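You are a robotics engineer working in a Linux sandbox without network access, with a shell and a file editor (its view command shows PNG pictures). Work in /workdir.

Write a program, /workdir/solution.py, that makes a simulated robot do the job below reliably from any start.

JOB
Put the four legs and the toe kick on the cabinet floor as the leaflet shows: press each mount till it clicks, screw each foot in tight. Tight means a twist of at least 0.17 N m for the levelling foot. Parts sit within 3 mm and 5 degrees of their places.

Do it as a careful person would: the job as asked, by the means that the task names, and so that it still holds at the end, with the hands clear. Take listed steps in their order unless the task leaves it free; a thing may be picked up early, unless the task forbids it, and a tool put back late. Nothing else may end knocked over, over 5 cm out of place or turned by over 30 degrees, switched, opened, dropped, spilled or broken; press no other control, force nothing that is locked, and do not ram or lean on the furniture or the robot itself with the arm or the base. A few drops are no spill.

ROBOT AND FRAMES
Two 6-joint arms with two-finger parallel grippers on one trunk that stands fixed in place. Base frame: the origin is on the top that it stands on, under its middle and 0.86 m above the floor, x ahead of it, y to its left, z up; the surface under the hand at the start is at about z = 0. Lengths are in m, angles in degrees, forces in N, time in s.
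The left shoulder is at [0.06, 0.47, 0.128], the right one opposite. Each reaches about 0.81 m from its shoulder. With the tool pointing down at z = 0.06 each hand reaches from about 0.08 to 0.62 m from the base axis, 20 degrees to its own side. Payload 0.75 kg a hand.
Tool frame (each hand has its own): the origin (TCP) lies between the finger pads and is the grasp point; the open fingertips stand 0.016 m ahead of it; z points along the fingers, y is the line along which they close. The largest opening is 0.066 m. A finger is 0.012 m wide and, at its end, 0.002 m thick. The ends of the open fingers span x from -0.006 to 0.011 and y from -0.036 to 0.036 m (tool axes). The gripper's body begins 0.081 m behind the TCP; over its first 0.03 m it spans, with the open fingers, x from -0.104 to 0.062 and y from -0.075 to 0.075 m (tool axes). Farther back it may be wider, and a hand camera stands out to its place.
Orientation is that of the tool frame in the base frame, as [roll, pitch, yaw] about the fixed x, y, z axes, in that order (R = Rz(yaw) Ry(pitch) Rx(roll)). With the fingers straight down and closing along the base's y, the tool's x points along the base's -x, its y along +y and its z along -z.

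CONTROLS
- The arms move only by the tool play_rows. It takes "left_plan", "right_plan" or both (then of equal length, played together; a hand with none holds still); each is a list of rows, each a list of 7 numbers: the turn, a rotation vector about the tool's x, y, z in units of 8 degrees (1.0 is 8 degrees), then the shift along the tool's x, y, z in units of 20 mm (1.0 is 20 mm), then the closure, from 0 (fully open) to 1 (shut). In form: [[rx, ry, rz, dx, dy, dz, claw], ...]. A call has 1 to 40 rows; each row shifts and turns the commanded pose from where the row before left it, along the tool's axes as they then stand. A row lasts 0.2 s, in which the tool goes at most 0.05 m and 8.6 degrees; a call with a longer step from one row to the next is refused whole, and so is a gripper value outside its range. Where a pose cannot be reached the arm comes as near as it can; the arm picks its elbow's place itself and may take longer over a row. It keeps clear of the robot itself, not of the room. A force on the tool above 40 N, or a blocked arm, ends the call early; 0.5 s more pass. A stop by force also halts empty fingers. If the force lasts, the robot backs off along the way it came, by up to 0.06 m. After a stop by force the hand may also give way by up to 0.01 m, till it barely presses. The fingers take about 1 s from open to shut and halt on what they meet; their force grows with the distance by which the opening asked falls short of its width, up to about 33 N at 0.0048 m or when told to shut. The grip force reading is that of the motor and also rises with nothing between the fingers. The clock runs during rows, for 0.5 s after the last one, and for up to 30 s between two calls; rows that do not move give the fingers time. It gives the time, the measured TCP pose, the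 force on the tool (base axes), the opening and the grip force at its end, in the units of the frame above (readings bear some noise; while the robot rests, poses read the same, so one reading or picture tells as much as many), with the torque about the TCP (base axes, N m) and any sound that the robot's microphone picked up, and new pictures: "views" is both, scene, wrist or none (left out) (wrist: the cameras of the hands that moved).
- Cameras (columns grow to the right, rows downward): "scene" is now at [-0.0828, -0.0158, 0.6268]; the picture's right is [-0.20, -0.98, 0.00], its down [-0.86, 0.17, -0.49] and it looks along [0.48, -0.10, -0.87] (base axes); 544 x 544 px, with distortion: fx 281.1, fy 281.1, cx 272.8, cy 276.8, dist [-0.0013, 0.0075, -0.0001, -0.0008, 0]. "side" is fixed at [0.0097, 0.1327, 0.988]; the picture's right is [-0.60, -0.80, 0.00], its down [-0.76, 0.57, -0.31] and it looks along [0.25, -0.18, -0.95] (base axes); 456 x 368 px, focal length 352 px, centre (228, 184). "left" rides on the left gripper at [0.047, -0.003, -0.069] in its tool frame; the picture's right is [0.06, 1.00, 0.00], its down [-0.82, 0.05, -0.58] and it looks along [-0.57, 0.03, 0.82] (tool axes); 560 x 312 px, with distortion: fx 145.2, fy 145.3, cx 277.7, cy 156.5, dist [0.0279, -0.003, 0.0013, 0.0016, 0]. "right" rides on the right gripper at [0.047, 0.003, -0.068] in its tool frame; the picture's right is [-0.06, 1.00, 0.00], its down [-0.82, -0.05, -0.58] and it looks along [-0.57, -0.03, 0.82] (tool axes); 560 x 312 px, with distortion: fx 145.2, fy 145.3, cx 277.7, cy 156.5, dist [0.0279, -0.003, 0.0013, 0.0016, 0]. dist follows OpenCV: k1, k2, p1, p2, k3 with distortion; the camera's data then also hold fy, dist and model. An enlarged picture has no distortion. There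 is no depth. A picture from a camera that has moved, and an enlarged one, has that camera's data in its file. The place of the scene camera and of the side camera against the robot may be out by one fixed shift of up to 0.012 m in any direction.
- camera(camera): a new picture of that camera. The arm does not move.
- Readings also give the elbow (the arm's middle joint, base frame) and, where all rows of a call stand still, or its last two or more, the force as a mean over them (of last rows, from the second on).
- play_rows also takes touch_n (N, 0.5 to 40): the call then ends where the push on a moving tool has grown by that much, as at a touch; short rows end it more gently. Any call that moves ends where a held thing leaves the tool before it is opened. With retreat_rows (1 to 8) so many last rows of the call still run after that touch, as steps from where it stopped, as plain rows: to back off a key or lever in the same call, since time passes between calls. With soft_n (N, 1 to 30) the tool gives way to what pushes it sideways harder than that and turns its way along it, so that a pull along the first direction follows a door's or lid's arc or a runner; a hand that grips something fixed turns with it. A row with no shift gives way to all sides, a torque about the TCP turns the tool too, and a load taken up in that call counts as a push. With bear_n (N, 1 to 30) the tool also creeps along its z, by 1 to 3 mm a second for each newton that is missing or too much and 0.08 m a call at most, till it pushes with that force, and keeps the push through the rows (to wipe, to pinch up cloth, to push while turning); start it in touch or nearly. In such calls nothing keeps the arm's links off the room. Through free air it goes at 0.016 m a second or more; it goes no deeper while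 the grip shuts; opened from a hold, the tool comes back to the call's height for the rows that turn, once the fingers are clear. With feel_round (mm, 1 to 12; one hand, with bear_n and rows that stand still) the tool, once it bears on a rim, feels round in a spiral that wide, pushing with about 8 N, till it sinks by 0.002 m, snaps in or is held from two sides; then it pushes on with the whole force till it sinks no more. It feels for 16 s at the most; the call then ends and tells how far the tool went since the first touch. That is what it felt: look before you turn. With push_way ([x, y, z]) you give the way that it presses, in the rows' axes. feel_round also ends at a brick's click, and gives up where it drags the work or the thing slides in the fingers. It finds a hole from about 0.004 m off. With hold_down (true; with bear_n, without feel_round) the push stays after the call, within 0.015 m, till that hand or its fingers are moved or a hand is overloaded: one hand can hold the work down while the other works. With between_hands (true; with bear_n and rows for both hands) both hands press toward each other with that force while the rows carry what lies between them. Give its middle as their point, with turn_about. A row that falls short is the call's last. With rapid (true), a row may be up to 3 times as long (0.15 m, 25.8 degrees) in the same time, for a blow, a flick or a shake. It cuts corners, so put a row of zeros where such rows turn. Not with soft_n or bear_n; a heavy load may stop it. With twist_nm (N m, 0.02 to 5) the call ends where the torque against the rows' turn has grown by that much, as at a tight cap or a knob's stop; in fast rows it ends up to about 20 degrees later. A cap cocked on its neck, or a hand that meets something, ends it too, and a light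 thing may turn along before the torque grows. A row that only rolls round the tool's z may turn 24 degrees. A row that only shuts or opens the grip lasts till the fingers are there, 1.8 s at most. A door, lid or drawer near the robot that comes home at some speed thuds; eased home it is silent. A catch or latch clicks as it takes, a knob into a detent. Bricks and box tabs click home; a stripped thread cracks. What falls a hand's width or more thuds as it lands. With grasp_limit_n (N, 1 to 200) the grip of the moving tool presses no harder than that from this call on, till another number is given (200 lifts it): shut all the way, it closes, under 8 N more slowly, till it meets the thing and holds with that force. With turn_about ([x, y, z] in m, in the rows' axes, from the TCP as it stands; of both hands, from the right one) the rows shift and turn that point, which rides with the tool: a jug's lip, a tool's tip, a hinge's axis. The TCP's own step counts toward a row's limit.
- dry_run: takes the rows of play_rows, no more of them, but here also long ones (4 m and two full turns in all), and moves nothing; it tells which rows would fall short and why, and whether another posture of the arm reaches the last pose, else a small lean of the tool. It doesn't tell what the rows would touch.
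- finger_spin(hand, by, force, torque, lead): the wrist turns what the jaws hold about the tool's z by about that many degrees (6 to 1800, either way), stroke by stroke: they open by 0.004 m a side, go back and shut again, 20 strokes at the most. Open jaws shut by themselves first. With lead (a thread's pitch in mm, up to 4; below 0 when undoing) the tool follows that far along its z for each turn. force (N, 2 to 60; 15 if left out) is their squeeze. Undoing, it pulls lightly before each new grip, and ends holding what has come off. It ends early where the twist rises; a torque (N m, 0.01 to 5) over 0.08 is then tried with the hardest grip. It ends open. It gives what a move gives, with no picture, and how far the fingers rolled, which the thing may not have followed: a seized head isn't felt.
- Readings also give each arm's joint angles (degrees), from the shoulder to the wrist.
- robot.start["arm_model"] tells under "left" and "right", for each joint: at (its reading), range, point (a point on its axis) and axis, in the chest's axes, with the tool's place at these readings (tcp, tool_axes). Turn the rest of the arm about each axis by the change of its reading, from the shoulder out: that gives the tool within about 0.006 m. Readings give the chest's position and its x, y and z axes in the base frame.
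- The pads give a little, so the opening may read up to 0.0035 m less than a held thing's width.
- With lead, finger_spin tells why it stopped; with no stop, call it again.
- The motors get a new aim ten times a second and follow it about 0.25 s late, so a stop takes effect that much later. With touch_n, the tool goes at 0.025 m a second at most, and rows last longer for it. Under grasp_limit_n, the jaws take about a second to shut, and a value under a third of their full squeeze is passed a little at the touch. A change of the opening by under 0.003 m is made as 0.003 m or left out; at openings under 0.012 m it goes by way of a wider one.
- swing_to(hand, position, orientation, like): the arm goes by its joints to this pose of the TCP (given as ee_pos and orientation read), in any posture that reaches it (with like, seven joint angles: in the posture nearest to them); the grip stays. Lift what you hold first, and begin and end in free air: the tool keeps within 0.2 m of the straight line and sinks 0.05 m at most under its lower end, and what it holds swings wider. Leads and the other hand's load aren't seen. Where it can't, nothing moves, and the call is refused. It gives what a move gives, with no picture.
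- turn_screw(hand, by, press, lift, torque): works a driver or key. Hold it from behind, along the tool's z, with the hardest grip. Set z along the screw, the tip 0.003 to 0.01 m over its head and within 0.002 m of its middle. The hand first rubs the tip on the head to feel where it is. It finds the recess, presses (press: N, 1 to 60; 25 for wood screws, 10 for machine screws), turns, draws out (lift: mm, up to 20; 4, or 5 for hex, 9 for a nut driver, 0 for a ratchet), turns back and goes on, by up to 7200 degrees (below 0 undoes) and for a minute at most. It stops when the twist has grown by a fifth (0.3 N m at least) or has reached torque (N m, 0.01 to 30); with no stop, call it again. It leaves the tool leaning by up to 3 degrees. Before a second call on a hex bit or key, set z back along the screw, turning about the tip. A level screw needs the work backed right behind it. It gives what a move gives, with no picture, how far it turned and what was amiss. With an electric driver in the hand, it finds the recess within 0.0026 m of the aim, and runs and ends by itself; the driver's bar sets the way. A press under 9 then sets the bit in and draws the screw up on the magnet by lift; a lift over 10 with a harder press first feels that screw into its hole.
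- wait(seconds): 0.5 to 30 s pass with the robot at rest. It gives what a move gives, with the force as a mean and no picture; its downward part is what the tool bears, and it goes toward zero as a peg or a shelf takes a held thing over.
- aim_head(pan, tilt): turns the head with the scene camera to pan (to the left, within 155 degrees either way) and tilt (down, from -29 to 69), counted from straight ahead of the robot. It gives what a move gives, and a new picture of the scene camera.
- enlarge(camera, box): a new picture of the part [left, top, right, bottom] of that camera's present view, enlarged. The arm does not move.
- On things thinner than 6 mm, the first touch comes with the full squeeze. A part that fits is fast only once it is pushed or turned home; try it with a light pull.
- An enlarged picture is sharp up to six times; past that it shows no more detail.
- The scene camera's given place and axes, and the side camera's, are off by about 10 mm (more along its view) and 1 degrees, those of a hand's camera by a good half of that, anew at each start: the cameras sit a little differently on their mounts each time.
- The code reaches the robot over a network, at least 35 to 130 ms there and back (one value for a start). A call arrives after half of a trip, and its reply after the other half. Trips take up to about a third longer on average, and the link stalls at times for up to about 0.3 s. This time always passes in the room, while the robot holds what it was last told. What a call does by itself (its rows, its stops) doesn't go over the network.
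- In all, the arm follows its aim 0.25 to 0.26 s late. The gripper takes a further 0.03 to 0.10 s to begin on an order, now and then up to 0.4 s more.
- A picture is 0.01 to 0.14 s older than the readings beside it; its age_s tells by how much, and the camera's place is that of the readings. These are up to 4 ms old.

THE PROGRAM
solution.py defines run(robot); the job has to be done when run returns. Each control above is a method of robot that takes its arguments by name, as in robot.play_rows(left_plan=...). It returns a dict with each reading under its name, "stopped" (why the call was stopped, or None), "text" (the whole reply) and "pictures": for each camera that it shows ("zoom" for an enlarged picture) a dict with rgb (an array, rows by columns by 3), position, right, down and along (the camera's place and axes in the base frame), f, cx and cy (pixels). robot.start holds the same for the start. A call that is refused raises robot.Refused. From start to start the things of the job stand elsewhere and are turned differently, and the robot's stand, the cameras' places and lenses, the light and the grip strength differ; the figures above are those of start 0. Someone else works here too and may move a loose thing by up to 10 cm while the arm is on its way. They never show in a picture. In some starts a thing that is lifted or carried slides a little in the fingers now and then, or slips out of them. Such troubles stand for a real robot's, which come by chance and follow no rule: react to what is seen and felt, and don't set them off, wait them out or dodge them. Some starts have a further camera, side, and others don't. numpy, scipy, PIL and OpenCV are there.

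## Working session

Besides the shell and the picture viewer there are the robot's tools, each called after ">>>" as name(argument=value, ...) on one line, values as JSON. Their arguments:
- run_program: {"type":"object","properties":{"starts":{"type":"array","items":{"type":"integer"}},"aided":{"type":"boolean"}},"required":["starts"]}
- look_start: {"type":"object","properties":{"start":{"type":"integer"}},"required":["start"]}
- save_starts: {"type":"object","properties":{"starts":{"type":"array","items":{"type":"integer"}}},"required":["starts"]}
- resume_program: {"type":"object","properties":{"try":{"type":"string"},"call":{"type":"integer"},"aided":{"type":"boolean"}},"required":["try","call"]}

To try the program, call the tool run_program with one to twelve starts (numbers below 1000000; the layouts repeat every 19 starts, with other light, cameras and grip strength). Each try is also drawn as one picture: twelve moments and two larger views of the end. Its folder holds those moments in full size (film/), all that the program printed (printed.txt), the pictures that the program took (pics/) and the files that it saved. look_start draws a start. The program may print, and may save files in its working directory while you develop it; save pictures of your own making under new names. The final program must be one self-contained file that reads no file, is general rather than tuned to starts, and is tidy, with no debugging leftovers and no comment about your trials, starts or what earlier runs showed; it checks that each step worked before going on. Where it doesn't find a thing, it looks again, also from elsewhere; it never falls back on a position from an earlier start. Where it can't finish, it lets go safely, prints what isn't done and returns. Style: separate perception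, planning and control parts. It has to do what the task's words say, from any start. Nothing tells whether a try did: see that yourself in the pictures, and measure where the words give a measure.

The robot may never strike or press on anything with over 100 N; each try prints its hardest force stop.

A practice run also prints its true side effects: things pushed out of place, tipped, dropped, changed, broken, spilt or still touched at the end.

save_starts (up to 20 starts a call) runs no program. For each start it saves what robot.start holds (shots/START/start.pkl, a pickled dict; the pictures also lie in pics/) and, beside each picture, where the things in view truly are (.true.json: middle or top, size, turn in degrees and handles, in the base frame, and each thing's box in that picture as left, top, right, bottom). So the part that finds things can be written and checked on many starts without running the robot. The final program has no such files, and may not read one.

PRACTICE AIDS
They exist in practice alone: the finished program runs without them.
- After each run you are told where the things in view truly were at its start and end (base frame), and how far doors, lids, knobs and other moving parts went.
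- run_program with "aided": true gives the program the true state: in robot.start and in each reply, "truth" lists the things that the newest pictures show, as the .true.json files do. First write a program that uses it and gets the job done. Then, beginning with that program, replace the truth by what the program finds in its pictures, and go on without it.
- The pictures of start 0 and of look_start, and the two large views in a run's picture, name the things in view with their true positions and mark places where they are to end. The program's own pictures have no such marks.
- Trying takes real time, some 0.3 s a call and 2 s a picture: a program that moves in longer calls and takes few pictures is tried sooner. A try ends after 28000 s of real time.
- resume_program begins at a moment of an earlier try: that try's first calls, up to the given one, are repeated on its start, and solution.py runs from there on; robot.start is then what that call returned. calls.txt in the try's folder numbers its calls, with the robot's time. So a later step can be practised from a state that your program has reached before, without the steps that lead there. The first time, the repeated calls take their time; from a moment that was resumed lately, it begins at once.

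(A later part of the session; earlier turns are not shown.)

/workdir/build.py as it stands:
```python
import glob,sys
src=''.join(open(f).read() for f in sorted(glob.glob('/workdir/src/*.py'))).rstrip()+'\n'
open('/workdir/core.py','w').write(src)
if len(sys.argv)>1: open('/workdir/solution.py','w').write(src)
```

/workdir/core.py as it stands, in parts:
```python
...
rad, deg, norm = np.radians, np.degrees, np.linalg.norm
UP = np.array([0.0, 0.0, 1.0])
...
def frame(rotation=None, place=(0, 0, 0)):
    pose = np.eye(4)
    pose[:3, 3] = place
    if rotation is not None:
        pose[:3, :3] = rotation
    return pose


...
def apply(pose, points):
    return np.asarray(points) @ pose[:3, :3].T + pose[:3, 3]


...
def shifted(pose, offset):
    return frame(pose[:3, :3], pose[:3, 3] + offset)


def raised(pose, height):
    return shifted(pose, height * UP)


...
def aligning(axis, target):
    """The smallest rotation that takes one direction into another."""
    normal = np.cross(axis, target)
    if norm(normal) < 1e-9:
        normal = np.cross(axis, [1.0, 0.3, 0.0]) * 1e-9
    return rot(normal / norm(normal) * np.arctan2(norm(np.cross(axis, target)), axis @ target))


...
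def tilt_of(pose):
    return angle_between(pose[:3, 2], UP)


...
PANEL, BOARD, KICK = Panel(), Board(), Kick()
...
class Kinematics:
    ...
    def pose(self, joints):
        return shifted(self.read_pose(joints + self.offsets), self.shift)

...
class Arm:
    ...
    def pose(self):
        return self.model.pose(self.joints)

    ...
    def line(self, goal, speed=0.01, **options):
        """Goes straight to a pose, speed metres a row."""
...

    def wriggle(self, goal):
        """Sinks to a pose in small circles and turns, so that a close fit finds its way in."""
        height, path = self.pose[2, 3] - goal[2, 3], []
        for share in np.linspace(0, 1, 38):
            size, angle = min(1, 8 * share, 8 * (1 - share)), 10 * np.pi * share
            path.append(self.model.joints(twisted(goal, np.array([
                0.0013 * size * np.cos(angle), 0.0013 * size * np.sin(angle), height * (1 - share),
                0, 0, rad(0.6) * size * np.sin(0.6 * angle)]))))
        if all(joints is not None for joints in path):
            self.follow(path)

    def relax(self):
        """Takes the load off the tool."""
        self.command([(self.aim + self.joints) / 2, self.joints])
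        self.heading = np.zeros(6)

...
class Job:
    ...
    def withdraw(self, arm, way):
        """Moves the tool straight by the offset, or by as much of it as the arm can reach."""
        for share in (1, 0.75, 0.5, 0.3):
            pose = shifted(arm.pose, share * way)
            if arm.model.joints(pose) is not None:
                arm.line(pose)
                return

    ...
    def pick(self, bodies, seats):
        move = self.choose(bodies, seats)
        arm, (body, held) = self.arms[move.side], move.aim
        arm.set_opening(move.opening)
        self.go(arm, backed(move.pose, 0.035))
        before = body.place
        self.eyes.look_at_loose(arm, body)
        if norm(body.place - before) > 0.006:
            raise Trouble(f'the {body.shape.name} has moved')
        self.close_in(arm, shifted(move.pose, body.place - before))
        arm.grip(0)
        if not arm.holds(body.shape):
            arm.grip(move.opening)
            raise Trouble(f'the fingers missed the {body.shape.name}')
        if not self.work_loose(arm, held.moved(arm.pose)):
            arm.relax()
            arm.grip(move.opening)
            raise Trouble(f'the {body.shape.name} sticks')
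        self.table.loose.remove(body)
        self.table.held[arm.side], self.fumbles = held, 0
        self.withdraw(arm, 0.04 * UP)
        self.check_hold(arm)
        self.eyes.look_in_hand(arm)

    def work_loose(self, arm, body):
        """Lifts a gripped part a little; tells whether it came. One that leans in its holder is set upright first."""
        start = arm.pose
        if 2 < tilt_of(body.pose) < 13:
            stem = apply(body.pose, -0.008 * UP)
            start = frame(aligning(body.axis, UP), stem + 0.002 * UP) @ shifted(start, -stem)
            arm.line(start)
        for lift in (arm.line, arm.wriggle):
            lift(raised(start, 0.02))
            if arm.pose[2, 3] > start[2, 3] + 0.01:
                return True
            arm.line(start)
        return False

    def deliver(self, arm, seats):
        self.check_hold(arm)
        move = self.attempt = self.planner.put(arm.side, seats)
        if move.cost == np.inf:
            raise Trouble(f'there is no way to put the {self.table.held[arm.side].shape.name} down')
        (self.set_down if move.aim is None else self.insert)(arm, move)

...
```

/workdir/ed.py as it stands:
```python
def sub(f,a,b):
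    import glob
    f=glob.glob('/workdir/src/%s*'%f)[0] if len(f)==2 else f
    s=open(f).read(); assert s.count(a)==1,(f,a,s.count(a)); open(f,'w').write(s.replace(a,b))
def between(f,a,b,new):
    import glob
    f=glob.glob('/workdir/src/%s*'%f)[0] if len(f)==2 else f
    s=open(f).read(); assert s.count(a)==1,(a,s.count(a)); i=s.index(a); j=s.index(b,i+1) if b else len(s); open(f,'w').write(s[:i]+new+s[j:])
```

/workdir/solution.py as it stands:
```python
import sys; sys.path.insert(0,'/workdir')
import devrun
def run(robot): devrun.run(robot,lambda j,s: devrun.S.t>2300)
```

```bash
cd /workdir; export OMP_NUM_THREADS=1; python - <<'EOF'
from ed import *
between('80','''        """Lifts a gripped part a little''','''    def deliver(''','''        """Lifts a gripped part a little, twisting it to and fro if it sticks; tells whether it came.

        One that leans in its holder is set upright first."""
        start = arm.pose
        if 2 < tilt_of(body.pose) < 13:
            stem = apply(body.pose, -0.008 * UP)
            start = frame(aligning(body.axis, UP), stem + 0.002 * UP) @ shifted(start, -stem)
            arm.line(start)
        arm.line(raised(start, 0.015))
        if arm.pose[2, 3] > start[2, 3] + 0.009:
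            return True
        for _ in range(3):
            arm.relax()
            arm.wriggle(raised(start, 0.025), 2 if body.shape is KICK else 12)
            if arm.pose[2, 3] > start[2, 3] + 0.02:
                return True
        return False

''')
sub('70','''    def wriggle(self, goal):
        """Sinks to a pose in small circles and turns, so that a close fit finds its way in."""''','''    def wriggle(self, goal, turn=0.6):
        """Sinks or rises to a pose in small circles and turns (degrees), so that a close fit finds its way."""''')
sub('70','rad(0.6) * size','rad(turn) * size')
sub('80','''        self.withdraw(arm, 0.04 * UP)
        self.check_hold''','''        self.withdraw(arm, 0.045 * UP)
        self.check_hold''')
EOF
python build.py; for k in 6 9 16 4; do echo == $k; cat runs/032_start$k/log.txt | grep -v 'relax\|grip' | awk '/TROUBLE/ && !p {print b6;print b5;print b4;print b3; print b2; print b1; print} {p=/TROUBLE/; b6=b5;b5=b4;b4=b3;b3=b2; b2=b1; b1=$0}' | sed 's/  */ /g' | cut -c1-175; done
```

```text
== 6
 741 967.2 withdraw right [-0.005, -0.017, 0.052] 
 742 969.2 . r 7 [186.1 105.5 194.2] 18.5° q6 3 F [ 0.3 0.2 -4.4] tz -0.04 gap 65.9 
 742 969.2 check_seat right foot3 
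 743 969.2 LOC at_panel panel share 0.86/29 at [265.1 27.9 32. ] tilt 0.0 d [-5.1 -0.6 -0. ] 0.0° cpu 0.1 TRUE [279. 7. 23.] tilt 0 yaw -92.0 err [-13.9 20.9 -0. ]
 744 969.2 LOC at_placed foot share 0.53/60 at [191.8 125.8 126.1] tilt 2.0 d [ 4.1 -2.8 1.6] 2.0° cpu 0.3 TRUE [201. 107. 124.] tilt 2 yaw 91.0 err [-9.2 18.8 2.1]
 744 969.2 LOC at_placed foot share 0.26/30 at [187.7 124.7 124.5] tilt 2.5 d [ 0. -3.9 0. ] 2.5° cpu 0.3 TRUE [201. 107. 124.] tilt 2 yaw 91.0 err [-13.3 17.7 0.5]
 744 969.2 !! TROUBLE the foot is not in its seat
== 9
 261 354.3 . r 25 [ 228.9 -429.1 278.6] 1.2° q6 -3 F [4. 1.5 3.1] tz 0.14 gap 62.0 
 262 357.3 . l 12 [361. 328.7 154.4] 24.7° q6 9 F [-6.2 4.1 -1.2] tz 0.1 gap 61.8 
 263 357.3 HUNT mount share 0.77/98 at [344.9 330.4 32.4] tilt 34.8 d [-0.7 1. -2.4] cpu 2.0 TRUE [352. 335. 34.] tilt 27 yaw -121.0 err [-7.1 -4.6 -1.6]
 263 357.3 plan pick Move(2.6 left [348.9 321. 47.2]/34°/158 62 [mount@[345. 330. 32.]/34° mount@[ 0. 0. 18.]/179°]) cpu 1.4
 264 362.7 . l 7 [367. 278.2 112.4] 35.0° q6 -13 F [-6.9 6.5 -1.2] tz -0.08 gap 61.8 
 265 362.7 LOC at_loose mount share 0.60/89 at [344.3 329.6 31.6] tilt 34.7 d [-0.5 -0.9 -0.8] 8.2° cpu 0.4 TRUE [352. 335. 34.] tilt 27 yaw -121.0 err [-7.7 -5.4 -2.4]
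 265 362.7 !! TROUBLE the mount is not where it seemed to be
 734 908.0 . l 6 [410.3 184.3 134.9] 0.3° q6 -154 F [-0.5 -0.5 0.5] tz -0.3 gap 50.5 stopped in row 3 (left hand): the torque grew by the amount asked; the commanded pose is n
 735 908.9 . l 2 [410.3 184.3 134.9] 0.3° q6 -155 F [ 0.2 -0.2 0.4] tz -0.22 gap 50.5 
 736 909.9 . l 1 [410.4 184.1 134.9] 0.3° q6 -155 F [-0.5 1. 0.5] tz -0.08 gap 66.0 
 737 910.8 . l 2 [410.1 184.3 134.9] 0.2° q6 -165 F [-1.2 0.4 0.1] tz -0.07 gap 66.0 
 738 910.8 LOC at_placed foot share 0.37/42 at [414.6 181.9 114.9] tilt 1.0 d [0.4 1.7 1.5] 1.0° cpu 0.2 TRUE [418. 188. 115.] tilt 2 yaw -151.0 err [-3.4 -6.1 -0.1]
 738 910.8 LOC at_placed foot share 0.34/39 at [410.1 183.2 111.4] tilt 3.7 d [-4.1 3. -2. ] 3.7° cpu 0.3 TRUE [418. 188. 115.] tilt 2 yaw -151.0 err [-7.9 -4.8 -3.6]
 738 910.8 !! TROUBLE the foot is not in its seat
== 16
 427 496.4 . l 3 [507.5 53.4 87.4] 30.1° q6 58 F [-11.6 9.6 -0.9] tz 0.05 gap 33.8 
 428 497.4 . l 2 [508.2 52.8 87. ] 30.2° q6 58 F [-13. 9.7 -0.8] tz 0.01 gap 33.8 
 429 498.4 . l 2 [510.1 51.3 88.7] 30.3° q6 58 F [-12.5 9.9 -0.9] tz 0.02 gap 33.8 
 430 499.3 . l 2 [509.1 51.6 86.6] 30.2° q6 58 F [ 9.5 -9.3 1.1] tz 0.06 gap 33.8 
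 431 500.3 . l 2 [510. 53.3 85.8] 30.1° q6 59 F [11.5 -8.6 1.2] tz 0.07 gap 33.8 
 432 501.3 . l 2 [509.4 54.3 82.6] 29.9° q6 59 F [ 15.9 -11.9 0.9] tz -0.02 gap 33.8 
 432 501.3 !! TROUBLE the hand met something on its way
== 4
 422 464.4 . l 3 [488.7 8. 92.9] 20.3° q6 50 F [ 2.6 -0.5 3.1] tz -0.11 gap 33.6 
 423 465.3 . l 2 [486.9 9.3 91.5] 19.9° q6 50 F [0.3 0.4 1.1] tz 0.0 gap 33.6 
 424 466.3 . l 2 [485.9 8.6 88.4] 20.0° q6 50 F [-10.5 10.3 -1.1] tz -0.1 gap 33.6 
 425 467.2 . l 2 [486.8 8. 87.8] 20.0° q6 50 F [-13.1 12.5 -2.4] tz -0.06 gap 33.6 
 426 468.4 . l 2 [487.1 8.5 85.1] 20.0° q6 50 F [ 10.1 -11. 1.4] tz -0.06 gap 33.6 
 427 469.3 . l 2 [485.3 10.2 83.7] 19.6° q6 50 F [-5.1 5.1 -3.4] tz -0.02 gap 33.6 
 427 469.3 !! TROUBLE the hand met something on its way
 863 1029.2 plan end_view Move(0.2 left [438.8 352.8 128.7]/12°/148 None None) cpu 0.2
 864 1040.7 . r 40 [ 247.9 -428.2 278.4] 0.9° q6 -3 F [3.8 2.2 4. ] tz 0.14 gap 66.0 
 865 1041.8 . r 3 [ 245.4 -431.1 277.7] 0.7° q6 -2 F [3.3 1.8 3.1] tz 0.12 gap 66.0 
 866 1045.2 . l 14 [441. 356.3 125. ] 13.2° q6 16 F [-6.6 2.2 -0.6] tz 0.09 gap 65.8 
 867 1045.2 HUNT foot share 0.83/93 at [464.2 326.5 16.4] tilt 49.4 d [-0. 1.7 -1.3] cpu 2.0 TRUE [464. 330. 17.] tilt 50 yaw 123.0 err [ 0.2 -3.5 -0.6]
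 867 1045.2 plan pick Move(inf None None None None) cpu 2.0
 867 1045.2 !! TROUBLE no grasp of the foot was found
```

```bash
cd /workdir && ls && wc -l src/* && cat build.py
```

```text
__pycache__
a1.txt
a2.txt
all8.sh
build.py
cal1.py
cal1.txt
cal2.py
cal3.py
cal4.py
cal_0.pkl
cal_11.pkl
cal_4.pkl
core.py
dev.py
devrun.py
e1.py
ed.py
final.py
footlog.py
ghosts.pkl
lay
lay_old
lg.sh
lib.py
locs.py
look1.py
look2.py
looseset.pkl
lst.py
mkset.py
mont.py
mos.pkl
ovs.py
pics
presslog.py
runs
servo.pkl
shots
solution.py
solution_dev.py
src
src_028
src_029
src_031
src_032
srv.py
srv2.py
srv3.py
st_cal11.pkl
st_f1.pkl
st_f2.pkl
st_h0.pkl
st_h1.pkl
st_k0.pkl
st_m1.pkl
st_m2.pkl
st_t1.pkl
start0
survey.py
t1.py
t10.py
t11.py
t12.py
t13.py
t14.py
t15.py
t16.py
t2.py
t20.py
t21.py
t22.py
t3.py
t4.py
t5.py
t6.py
t7.py
t8.py
t9.py
tr.py
v1.py
v2.py
v3.py
v4.py
view
vis.py
   123 src/10_geometry.py
   307 src/20_shapes.py
    77 src/30_kinematics.py
   182 src/40_edges.py
   254 src/50_finding.py
   302 src/55_eyes.py
   368 src/60_planning.py
   220 src/70_arm.py
   418 src/80_job.py
  2251 total
import glob,sys
src=''.join(open(f).read() for f in sorted(glob.glob('/workdir/src/*.py'))).rstrip()+'\n'
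open('/workdir/core.py','w').write(src)
if len(sys.argv)>1: open('/workdir/solution.py','w').write(src)
```

```bash
cd /workdir && python build.py x && cat src/10_geometry.py src/20_shapes.py src/30_kinematics.py
```

```text
"""Fits four legs and the toe kick to the cabinet floor, as the leaflet shows."""
from collections import Counter, namedtuple
from contextlib import suppress

import cv2
import numpy as np
from scipy.optimize import least_squares
from scipy.spatial.transform import Rotation

# ----------------------------------------------------------------------------
# Geometry
# ----------------------------------------------------------------------------

rad, deg, norm = np.radians, np.degrees, np.linalg.norm
UP = np.array([0.0, 0.0, 1.0])


def rot(vector):
    return Rotation.from_rotvec(vector).as_matrix()


def rotvec(matrix):
    return Rotation.from_matrix(matrix[:3, :3]).as_rotvec()


def rot_y(angle):
    c, s = np.cos(angle), np.sin(angle)
    return np.array([[c, 0, s], [0, 1, 0], [-s, 0, c]])


def rot_z(angle):
    c, s = np.cos(angle), np.sin(angle)
    return np.array([[c, -s, 0], [s, c, 0], [0, 0, 1]])


def frame(rotation=None, place=(0, 0, 0)):
    pose = np.eye(4)
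    pose[:3, 3] = place
    if rotation is not None:
        pose[:3, :3] = rotation
    return pose


FLIP = frame(rot_y(np.pi))


def inverse(pose):
    return frame(pose[:3, :3].T, -pose[:3, :3].T @ pose[:3, 3])


def apply(pose, points):
    return np.asarray(points) @ pose[:3, :3].T + pose[:3, 3]


def unit(vector):
    return vector / (norm(vector, axis=-1, keepdims=True) + 1e-12)


def shifted(pose, offset):
    return frame(pose[:3, :3], pose[:3, 3] + offset)


def raised(pose, height):
    return shifted(pose, height * UP)


def backed(pose, way):
    """The pose drawn back along its own z."""
    return shifted(pose, -way * pose[:3, 2])


def twisted(pose, twist):
    """The pose shifted by twist[:3] and turned about its own origin by twist[3:]."""
    return frame(rot(twist[3:]) @ pose[:3, :3], pose[:3, 3] + twist[:3])


def difference(pose, other):
    """The twist that takes other to pose."""
    return np.r_[pose[:3, 3] - other[:3, 3], rotvec(pose[:3, :3] @ other[:3, :3].T)]


def aligning(axis, target):
    """The smallest rotation that takes one direction into another."""
    normal = np.cross(axis, target)
    if norm(normal) < 1e-9:
        normal = np.cross(axis, [1.0, 0.3, 0.0]) * 1e-9
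    return rot(normal / norm(normal) * np.arctan2(norm(np.cross(axis, target)), axis @ target))


def angle_between(a, b):
    return deg(np.arccos(np.clip(unit(a) @ unit(b), -1, 1)))


def tilt_of(pose):
    return angle_between(pose[:3, 2], UP)


def yaw_of(pose):
    return np.arctan2(pose[1, 0], pose[0, 0])


def uprighted(pose):
    return frame(aligning(pose[:3, 2], UP) @ pose[:3, :3], pose[:3, 3])


def levelled(pose, z):
    return frame(rot_z(yaw_of(pose)), [*pose[:2, 3], z])


def circle(radius, z, count, centre=(0, 0), start=0.0, end=2 * np.pi):
    """Points and tangents of a level circle or arc."""
    a = start + (np.arange(count) + 0.5) * (end - start) / count
    points = np.c_[centre[0] + radius * np.cos(a), centre[1] + radius * np.sin(a), np.full(count, z)]
    return points, np.c_[-np.sin(a), np.cos(a), np.zeros(count)]


def segment(a, b, count):
    """Points and tangents of a straight line."""
    a, b = np.array(a, float), np.array(b, float)
    share = (np.arange(count) + 0.5) / count
    return a + share[:, None] * (b - a), np.tile(unit(b - a), (count, 1))


# ----------------------------------------------------------------------------
# Shapes of the things
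# ----------------------------------------------------------------------------

MAT_Z, PANEL_Z = 0.014, 0.032
WHITE, BLUE, MAT, WOOD, DARK, GREY, PALE, BLACK = range(8)


class Ring:
    """A cylinder about the z axis, hollow where bore is not zero."""

    def __init__(self, radius, low, high, bore=0.0, centre=(0, 0)):
        self.radius, self.low, self.high, self.bore = radius, low, high, bore
        self.centre = np.array(centre, float)

    def distance(self, points):
        radial = norm(points[..., :2] - self.centre, axis=-1)
        side = np.maximum(radial - self.radius, self.bore - radial if self.bore else -1)
        end = np.maximum(points[..., 2] - self.high, self.low - points[..., 2])
        return np.hypot(np.maximum(side, 0), np.maximum(end, 0)) + np.minimum(np.maximum(side, end), 0)

    def hides(self, points, eye, skin=0.0002):
        way, flat = eye - points, points[:, :2] - self.centre
        rise = np.where(abs(way[:, 2]) < 1e-9, 1e-9, way[:, 2])
        ends = (np.array([[self.low + skin], [self.high - skin]]) - points[:, 2]) / rise
        first, last = np.maximum(ends.min(0), 0), np.minimum(ends.max(0), 1)
        nearest = -(flat * way[:, :2]).sum(1) / ((way[:, :2] ** 2).sum(1) + 1e-12)
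        radial = [norm(flat + t[:, None] * way[:, :2], axis=1)
                  for t in (np.clip(nearest, first, last), first, last)]
        return ((first < last) & (radial[0] < self.radius - skin)
                & (np.maximum(radial[1], radial[2]) > self.bore + skin))


class Block:
    """A convex solid: the points p with normals @ p <= limits."""

    def __init__(self, normals, limits):
        size = norm(np.array(normals, float), axis=1)
        self.normals, self.limits = np.array(normals) / size[:, None], np.array(limits) / size

    @classmethod
    def box(cls, low, high):
        return cls(np.r_[np.eye(3), -np.eye(3)], np.r_[high, -np.array(low)])

    def distance(self, points):
        return (points @ self.normals.T - self.limits).max(-1)

    def hides(self, points, eye, skin=0.0002):
        rate = (eye - points) @ self.normals.T
        rate = np.where(abs(rate) < 1e-9, 1e-9, rate)
        crossing = (self.limits - skin - points @ self.normals.T) / rate
        return np.where(rate < 0, crossing, 0).max(1).clip(0) < np.where(rate > 0, crossing, 1).min(1).clip(None, 1)


class Shape:
    """A solid made of pieces, with lines that show as edges and coloured spots on its skin."""

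    def __init__(self, name, pieces, lines=(), skin=None):
        self.name, self.pieces, self.lines, self.skin = name, pieces, list(lines), skin or {}
        self.points = np.concatenate([line[0] for line in self.lines] + list(self.skin.values()) + [np.empty((0, 3))])
        self.radius = norm(self.points, axis=1).max() if skin else np.inf

    def distance(self, points):
        return np.min([piece.distance(points) for piece in self.pieces], 0)

    def hides(self, points, eye):
        return np.any([piece.hides(points, eye) for piece in self.pieces], 0)

    def contours(self, eye):
        """Further lines that depend on where the eye is."""
        return []

    def edges(self, eye):
        lines = self.lines + self.contours(eye)
        points, tangents = (np.concatenate([line[k] for line in lines]) for k in (0, 1))
        signs = np.concatenate([np.full(len(line[0]), line[2] if len(line) > 2 else 0) for line in lines])
        seen = ~self.hides(points, eye)
        return points[seen], tangents[seen], signs[seen]

    def spots(self, eye):
        """The spots of the skin that the eye sees, and their colours."""
        points = np.concatenate(list(self.skin.values()))
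        colours = np.concatenate([np.full(len(spots), colour) for colour, spots in self.skin.items()])
        seen = ~self.hides(points, eye)
        return points[seen], colours[seen]

    def sketch(self, pose, eye):
        """An equivalent pose, and the edges and spots that show from afar."""
        eye = apply(inverse(pose), eye)
        return pose, self.edges(eye), self.spots(eye)


class Body:
    """A shape at a pose."""

    def __init__(self, shape, pose):
        self.shape, self.pose = shape, pose

    @property
    def place(self):
        return self.pose[:3, 3]

    @property
    def axis(self):
        return self.pose[:3, 2]

    @property
    def points(self):
        return apply(self.pose, self.shape.points)

    def same(self, other):
        return self.shape is other.shape and norm(self.place - other.place) < 0.001

    def moved(self, motion):
        return Body(self.shape, motion @ self.pose)

    def distance(self, points):
        return self.shape.distance(apply(inverse(self.pose), points))

    def hides(self, points, eye):
        back = inverse(self.pose)
        return self.shape.hides(apply(back, points), apply(back, eye))


def hidden(points, eye, bodies):
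    return np.any([body.hides(points, eye) for body in bodies] + [np.zeros(len(points), bool)], 0)


def outline(half_x, half_y, z, count, centre=(0, 0)):
    """The four sides of a level rectangle, anticlockwise from the one at +y."""
    corners = np.c_[centre + np.array([[1, 1], [-1, 1], [-1, -1], [1, -1]]) * [half_x, half_y], np.full(4, z)]
    return [segment(a, b, count) for a, b in zip(corners, np.roll(corners, -1, 0))]


def rings(*sizes):
    """Points on level circles, given as radius and height."""
    return np.concatenate([circle(r, z, int(4 + 500 * r), start=100 * z, end=100 * z + 2 * np.pi)[0] for r, z in sizes])


def lattice(xs, ys, zs):
    return np.stack(np.meshgrid(xs, ys, zs, indexing='ij'), -1).reshape(-1, 3)


class Panel(Shape):
    """The cabinet floor: origin in the middle of its top, y toward the blue stripe."""

    HALF = np.array([0.14, 0.12])
    STRIPE = (0.094, 0.110)
    HOLES = np.array([[0.1, 0.045, 0], [-0.1, 0.045, 0], [0.1, -0.08, 0], [-0.1, -0.08, 0]])

    def __init__(self):
        lines = [(*segment([0.135, self.STRIPE[1], 0], [-0.135, self.STRIPE[1], 0], 30), 1),
                 (*segment([-0.135, self.STRIPE[0], 0], [0.135, self.STRIPE[0], 0], 30), 1)]
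        lines += [(*circle(0.008, 0, 20, hole[:2]), 1) for hole in self.HOLES]
        super().__init__('panel', [Block.box([*-self.HALF, -0.018], [*self.HALF, 0])], lines)
        self.sides = outline(*self.HALF, 0, 40)

    def contours(self, eye):
        """The outline. A long side that faces the eye is as white as the top, a short one is shaded."""
        lines = []
        for k, (points, tangents) in enumerate(self.sides):
            facing = (eye - points[0]) @ np.cross(tangents[0], UP) > 0
            lines += [(points, tangents, -1)] * bool(k % 2 or not facing)
            lines += [(points - 0.0175 * UP, tangents, -1)] * bool(facing)
        return lines

    def plan(self, x, y):
        """What speaks for each colour at these places of the panel's plane."""
        beyond = np.maximum(abs(x) - self.HALF[0], abs(y) - self.HALF[1])
        stripe = (beyond < 0) & (y > self.STRIPE[0]) & (y < self.STRIPE[1])
        return {WHITE: 1.0 * (beyond < 0) - stripe - (beyond > 0) * (beyond < 0.03), BLUE: 3.0 * stripe}


class Board(Shape):
    """The kit board: origin in the middle of its mat, x toward the leaflet."""

    HALF = np.array([0.17, 0.3])
    RIM = 0.006
    HOLDERS = ((-0.132, 0.197, 0.012), (-0.078, 0.258, 0.012), (0.084, 0.197, 0.022), (0.138, 0.258, 0.022))

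    def __init__(self):
        x, y = self.HALF
        pieces = [Block.box([-x, -y, -MAT_Z], [x, y, 0])]
        lines = [(*side, 1) for side in outline(x - 0.003, y - self.RIM, 0, 50)]
        for side in (-1, 1):
            middle = side * (y - self.RIM / 2)
            pieces.append(Block.box([-x, middle - self.RIM / 2, 0], [x, middle + self.RIM / 2, 0.022]))
            for along, across, height in self.HOLDERS:
                place = np.array([along, side * across, 0])
                pieces.append(Block.box(place - [0.017, 0.017, 0], place + [0.017, 0.017, height]))
                lines += outline(0.017, 0.017, height, 5, place[:2])
        super().__init__('board', pieces, lines)

    def plan(self, x, y):
        beyond = np.maximum(abs(x) - self.HALF[0], abs(y) - self.HALF[1])
        return {MAT: 1.0 * (beyond < 0) - (beyond > 0) * (beyond < 0.03), WOOD: -0.5 * (beyond < -0.01)}


class Kick(Shape):
    """The toe kick: origin at half height between the clips' middles, y toward its board."""

    FACE, BACK, half = 0.031, 0.043, 0.04
    CLIP = (0.0025, 0.0165)

    def __init__(self):
        face, back, top = self.FACE, self.BACK, self.half
        pieces, lines, dark = [Block.box([-0.14, face, -top], [0.14, back, top])], [], []
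        for y in (face, back):
            lines += [segment([-0.138, y, z], [0.138, y, z], 36) for z in (-top, top)]
            lines += [segment([x, y, -0.038], [x, y, 0.038], 10) for x in (-0.14, 0.14)]
        lines += [segment([x, face, top], [x, back, top], 4) for x in (-0.14, 0.14)]
        for x in (-0.1, 0.1):
            pieces += [Ring(0.0192, *self.CLIP, 0.0156, (x, 0)),
                       Block.box([x - 0.007, 0.018, self.CLIP[0]], [x + 0.007, face, self.CLIP[1]]),
                       Block.box([x - 0.018, face - 0.0035, -0.002], [x + 0.018, face, 0.021])]
            lines += [circle(r, z, 20, (x, 0), -0.7, np.pi + 0.7) for r in (0.0156, 0.0192) for z in self.CLIP]
            lines += [segment([x - 0.016, y, z], [x + 0.016, y, z], 8) for y, z in ((face, 0.021), (face - 0.0035, -0.002))]
            lines += [segment([x + u, face - 0.002, 0], [x + u, face - 0.002, 0.019], 6) for u in (-0.018, 0.018)]
            dark.append(lattice(x + np.array([-0.012, 0, 0.012]), [face - 0.0035], [0.004, 0.018]))
        pale = np.r_[lattice([-0.13, -0.06, 0, 0.06, 0.13], [face, back], [-0.025, 0.01, 0.032]),
                     lattice([-0.11, -0.09, 0.09, 0.11], [back], [0, 0.008, 0.016])]
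        white = lattice(np.linspace(-0.13, 0.13, 9), [(face + back) / 2], [top])
        super().__init__('toe kick', pieces, lines, {DARK: np.concatenate(dark), PALE: pale, WHITE: white})


class Turned(Shape):
    """A round part, with its origin in its middle and z up as it is to be fitted."""

    def __init__(self, name, pieces, rims, skin, marks=()):
        super().__init__(name, pieces, [circle(r, z, int(12 + 1600 * r)) for r, z in rims] + list(marks), skin)
        self.half = max(piece.high for piece in pieces)
        self.sketches = [(self.edges(eye), self.spots(eye))
                         for eye in (0.7 * rot_y(a)[:, 2] for a in rad(np.arange(0, 181, 5)))]

    def sketch(self, pose, eye):
        eye = apply(inverse(pose), eye)
        return pose @ frame(rot_z(np.arctan2(eye[1], eye[0]))), *self.sketches[round(angle_between(eye, UP) / 5)]

    def contours(self, eye):
        lines, facing, away = [], np.arctan2(eye[1], eye[0]), norm(eye[:2])
        for piece in self.pieces:
            if away > 1.05 * piece.radius:
                for turn in (-1, 1):
                    a = facing + turn * np.arccos(piece.radius / away)
                    x, y = piece.radius * np.cos(a), piece.radius * np.sin(a)
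                    count = int(2 + 400 * (piece.high - piece.low))
                    lines.append(segment([x, y, piece.low + 0.001], [x, y, piece.high - 0.001], count))
        return lines


PANEL, BOARD, KICK = Panel(), Board(), Kick()
MOUNT = Turned('mount',
               [Ring(0.0075, -0.0195, -0.009), Ring(0.028, -0.0088, -0.0038), Ring(0.02, -0.0038, 0.0188, 0.0151)],
               [(0.0075, -0.0195), (0.028, -0.0088), (0.028, -0.0038), (0.02, 0.0188), (0.0151, 0.0173)],
               {GREY: rings((0.024, -0.0038), (0.024, -0.0088), (0.014, -0.0088), (0.02, 0.002), (0.02, 0.012),
                            (0.0175, 0.0188), (0.0075, -0.014))})
TUBE = Turned('tube', [Ring(0.0148, -0.0393, 0.038), Ring(0.0148, 0.036, 0.0393, 0.0101)],
              [(0.0148, -0.0393), (0.0148, 0.0393)],
              {DARK: rings(*((0.0148, z) for z in np.linspace(-0.032, 0.032, 6)), (0.004, 0.039), (0.004, -0.039))},
              [(*circle(0.01, 0.039, 56), 1)])
FOOT = Turned('foot', [Ring(0.009, -0.016, 0.002), Ring(0.0252, 0.002, 0.0147)],
              [(0.009, -0.016), (0.0252, 0.002), (0.0252, 0.0147), (0.0211, 0.016)],
              {DARK: rings((0.0252, 0.007), (0.0252, 0.011), (0.02, 0.002), (0.013, 0.002), (0.009, -0.006)),
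               GREY: rings((0.017, 0.016), (0.009, 0.016))})
NEIGHBOURS = Shape('leaflet and door beside the board',
                   [Block([[-1, 0, 0.727], [0, 1, 0], [0, -1, 0], [0, 0, 1], [1, 0, 0]],
                          [-0.207, 0.25, 0.24, 0.255, 0.42]),
                    Block.box([-0.16, 0.358, -MAT_Z], [0.14, 0.83, 0.005])])
ROOM = Shape('table and mast', [Block([UP], [0]), Ring(0.045, 0, 0.02, centre=(0.03, 0)),
                                Ring(0.022, 0, 0.15, centre=(0.02, 0)), Ring(0.035, 0.15, 0.7, centre=(-0.01, 0))])

# How many there are, the width where they are gripped, the height of their origin over the panel
# when they are home, how far above that they enter, and the tilts in which they can be set down.
Fitting = namedtuple('Fitting', 'count width seat travel rests')
FITTINGS = {MOUNT: Fitting(4, 0.04, 0.009, 0.0105, (0, 27, 110)),
            TUBE: Fitting(4, 0.0296, 0.0462, 0.021, (0, 90)),
            KICK: Fitting(1, 0.012, 0.04, 0.043, (0,)),
            FOOT: Fitting(4, 0.0504, 0.082, 0.0195, (0, 50))}
# The gripper's widest opening, and how far its fingertips and the middles of its pads lie ahead of the tool's origin.
FULL_GAP, FINGERTIP, PAD = 0.066, 0.016, 0.011


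def hand_points(gap):
    """Points on the skin of the gripper, in its tool frame."""
    points = []
    for back in (0, 0.008, 0.017, 0.028, 0.042, 0.06, 0.08):
        half, inner, outer = min(0.006 + 0.36 * back, 0.028), 0.075 * back, min(0.002 + 0.42 * back, 0.03)
        across = gap / 2 + np.array([inner, outer])
        points.append(lattice(0.0025 + np.array([-half, 0, half]), np.r_[across, -across], [FINGERTIP - back]))
    points.append(lattice([-0.035, 0, 0.035], np.linspace(-0.075, 0.075, 7), [-0.081, -0.111]))
    points.append(lattice([0.035, 0.062], [-0.02, 0, 0.02], [-0.066, -0.092]))
    points += [lattice([x], [-0.022, 0, 0.022], [z]) for x, z in
               ((-0.104, -0.094), (-0.082, -0.103), (-0.06, -0.11), (-0.113, -0.117), (-0.073, -0.136))]
    points += [circle(0.04, z, 8)[0] for z in (-0.14, -0.185, -0.23)]
    return np.concatenate(points)


def gripper(gap):
    """The gripper as something that blocks the view."""
    limits = [0.017, -gap / 2 - 0.0002, gap / 2 + 0.01, 0.0153, 0.0103, 0.06]
    fingers = [Block([[0, 0, 1], [0, -s, -0.075], [0, s, 0.42], [1, 0, 0.36], [-1, 0, 0.36], [0, 0, -1]], limits)
               for s in (1, -1)]
    return Shape('gripper', fingers + [Block.box([-0.035, -0.075, -0.115], [0.035, 0.075, -0.081]),
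                                       Block.box([-0.11, -0.022, -0.135], [-0.035, 0.022, -0.094]),
                                       Ring(0.04, -0.24, -0.115)])


# ----------------------------------------------------------------------------
# Kinematics
# ----------------------------------------------------------------------------

SIDES = {'left': -1, 'right': 1}
ELBOW_OFFSET, UPPER_ARM, FOREARM, HAND = 0.05955, 0.3, 0.3, 0.1997
JOINT_LOW = rad([-170, -100, 16, -170, -100, -171])
JOINT_HIGH = rad([170, 68, 170, 170, 123, 171])


class Kinematics:
    """One arm, as its motors read it and, once calibrated, as it truly stands."""

    def __init__(self, side):
        self.shoulder = np.array([0.06, -0.47 * SIDES[side], 0.128])
        self.offsets = np.zeros(6)
        self.shift = np.zeros(3)
        self.camera = self.given_camera = None

    def links(self, joints):
        """Places of elbow and wrist, and the pose of the tool, as the motors read them."""
        upper = rot_z(joints[0]) @ rot_y(joints[1])
        fore = upper @ rot_y(joints[2])
        hand = fore @ rot_z(joints[3]) @ rot_y(joints[4]) @ rot_z(joints[5])
        elbow = self.shoulder + upper @ [ELBOW_OFFSET, 0, UPPER_ARM]
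        wrist = elbow + FOREARM * fore[:, 2]
        return elbow, wrist, frame(hand, wrist + HAND * hand[:, 2])

    def read_pose(self, joints):
        return self.links(joints)[2]

    def read_joints(self, pose, twist=0.0):
        """Joints for a pose as read, with the forearm's twist as near to the given one as can be."""
        wrist = pose[:3, 3] - HAND * pose[:3, 2] - self.shoulder
        upper, bend = np.hypot(ELBOW_OFFSET, UPPER_ARM), np.arctan2(ELBOW_OFFSET, UPPER_ARM)
        cosine = (wrist @ wrist - upper ** 2 - FOREARM ** 2) / (2 * upper * FOREARM)
        if abs(cosine) > 1:
            return None
        elbow = np.arccos(cosine)
        waist = np.arctan2(wrist[1], wrist[0])
        shoulder = (np.arctan2(np.hypot(wrist[0], wrist[1]), wrist[2]) - bend
                    - np.arctan2(FOREARM * np.sin(elbow), upper + FOREARM * cosine))
        rest = (rot_z(waist) @ rot_y(shoulder + elbow + bend)).T @ pose[:3, :3]
        flip = 1 if rest[0, 2] * np.cos(twist) + rest[1, 2] * np.sin(twist) >= 0 else -1
        return np.array([waist, shoulder, elbow + bend, np.arctan2(flip * rest[1, 2], flip * rest[0, 2]),
                         flip * np.arccos(np.clip(rest[2, 2], -1, 1)),
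                         np.arctan2(flip * rest[2, 1], -flip * rest[2, 0])])

    def pose(self, joints):
        return shifted(self.read_pose(joints + self.offsets), self.shift)

    def joints(self, pose, twist=0.0):
        """Joint readings that bring the tool truly to the pose, or None."""
        joints = self.read_joints(shifted(pose, -self.shift), twist)
        if joints is None:
            return None
        joints = joints - self.offsets
        return joints if (joints > JOINT_LOW).all() and (joints < JOINT_HIGH).all() else None

    def calibrate(self, sightings):
        """Fits joint offsets and camera mount to pairs of joints and true camera poses.

        Returns each sighting's miss in metres."""
        spread = np.r_[[0.02] * 3, [0.05] * 3, [0.008] * 3, [0.012] * 3, 0.012, 0.012, 0.002]

        def misses(x):
            mount = twisted(self.given_camera, x[6:12])
            return np.array([difference(shifted(self.read_pose(q + x[:6]), x[12:]) @ mount, seen)
                             for q, seen in sightings]) * [1, 1, 1, 0.2, 0.2, 0.2]

        best = least_squares(lambda x: np.r_[misses(x).ravel() / 0.0004, x / spread],
                             np.zeros(15), loss='soft_l1', x_scale=spread).x
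        miss = norm(misses(best), axis=1)
        self.offsets, self.shift, self.camera = best[:6], best[12:], twisted(self.given_camera, best[6:12])
        return miss
```

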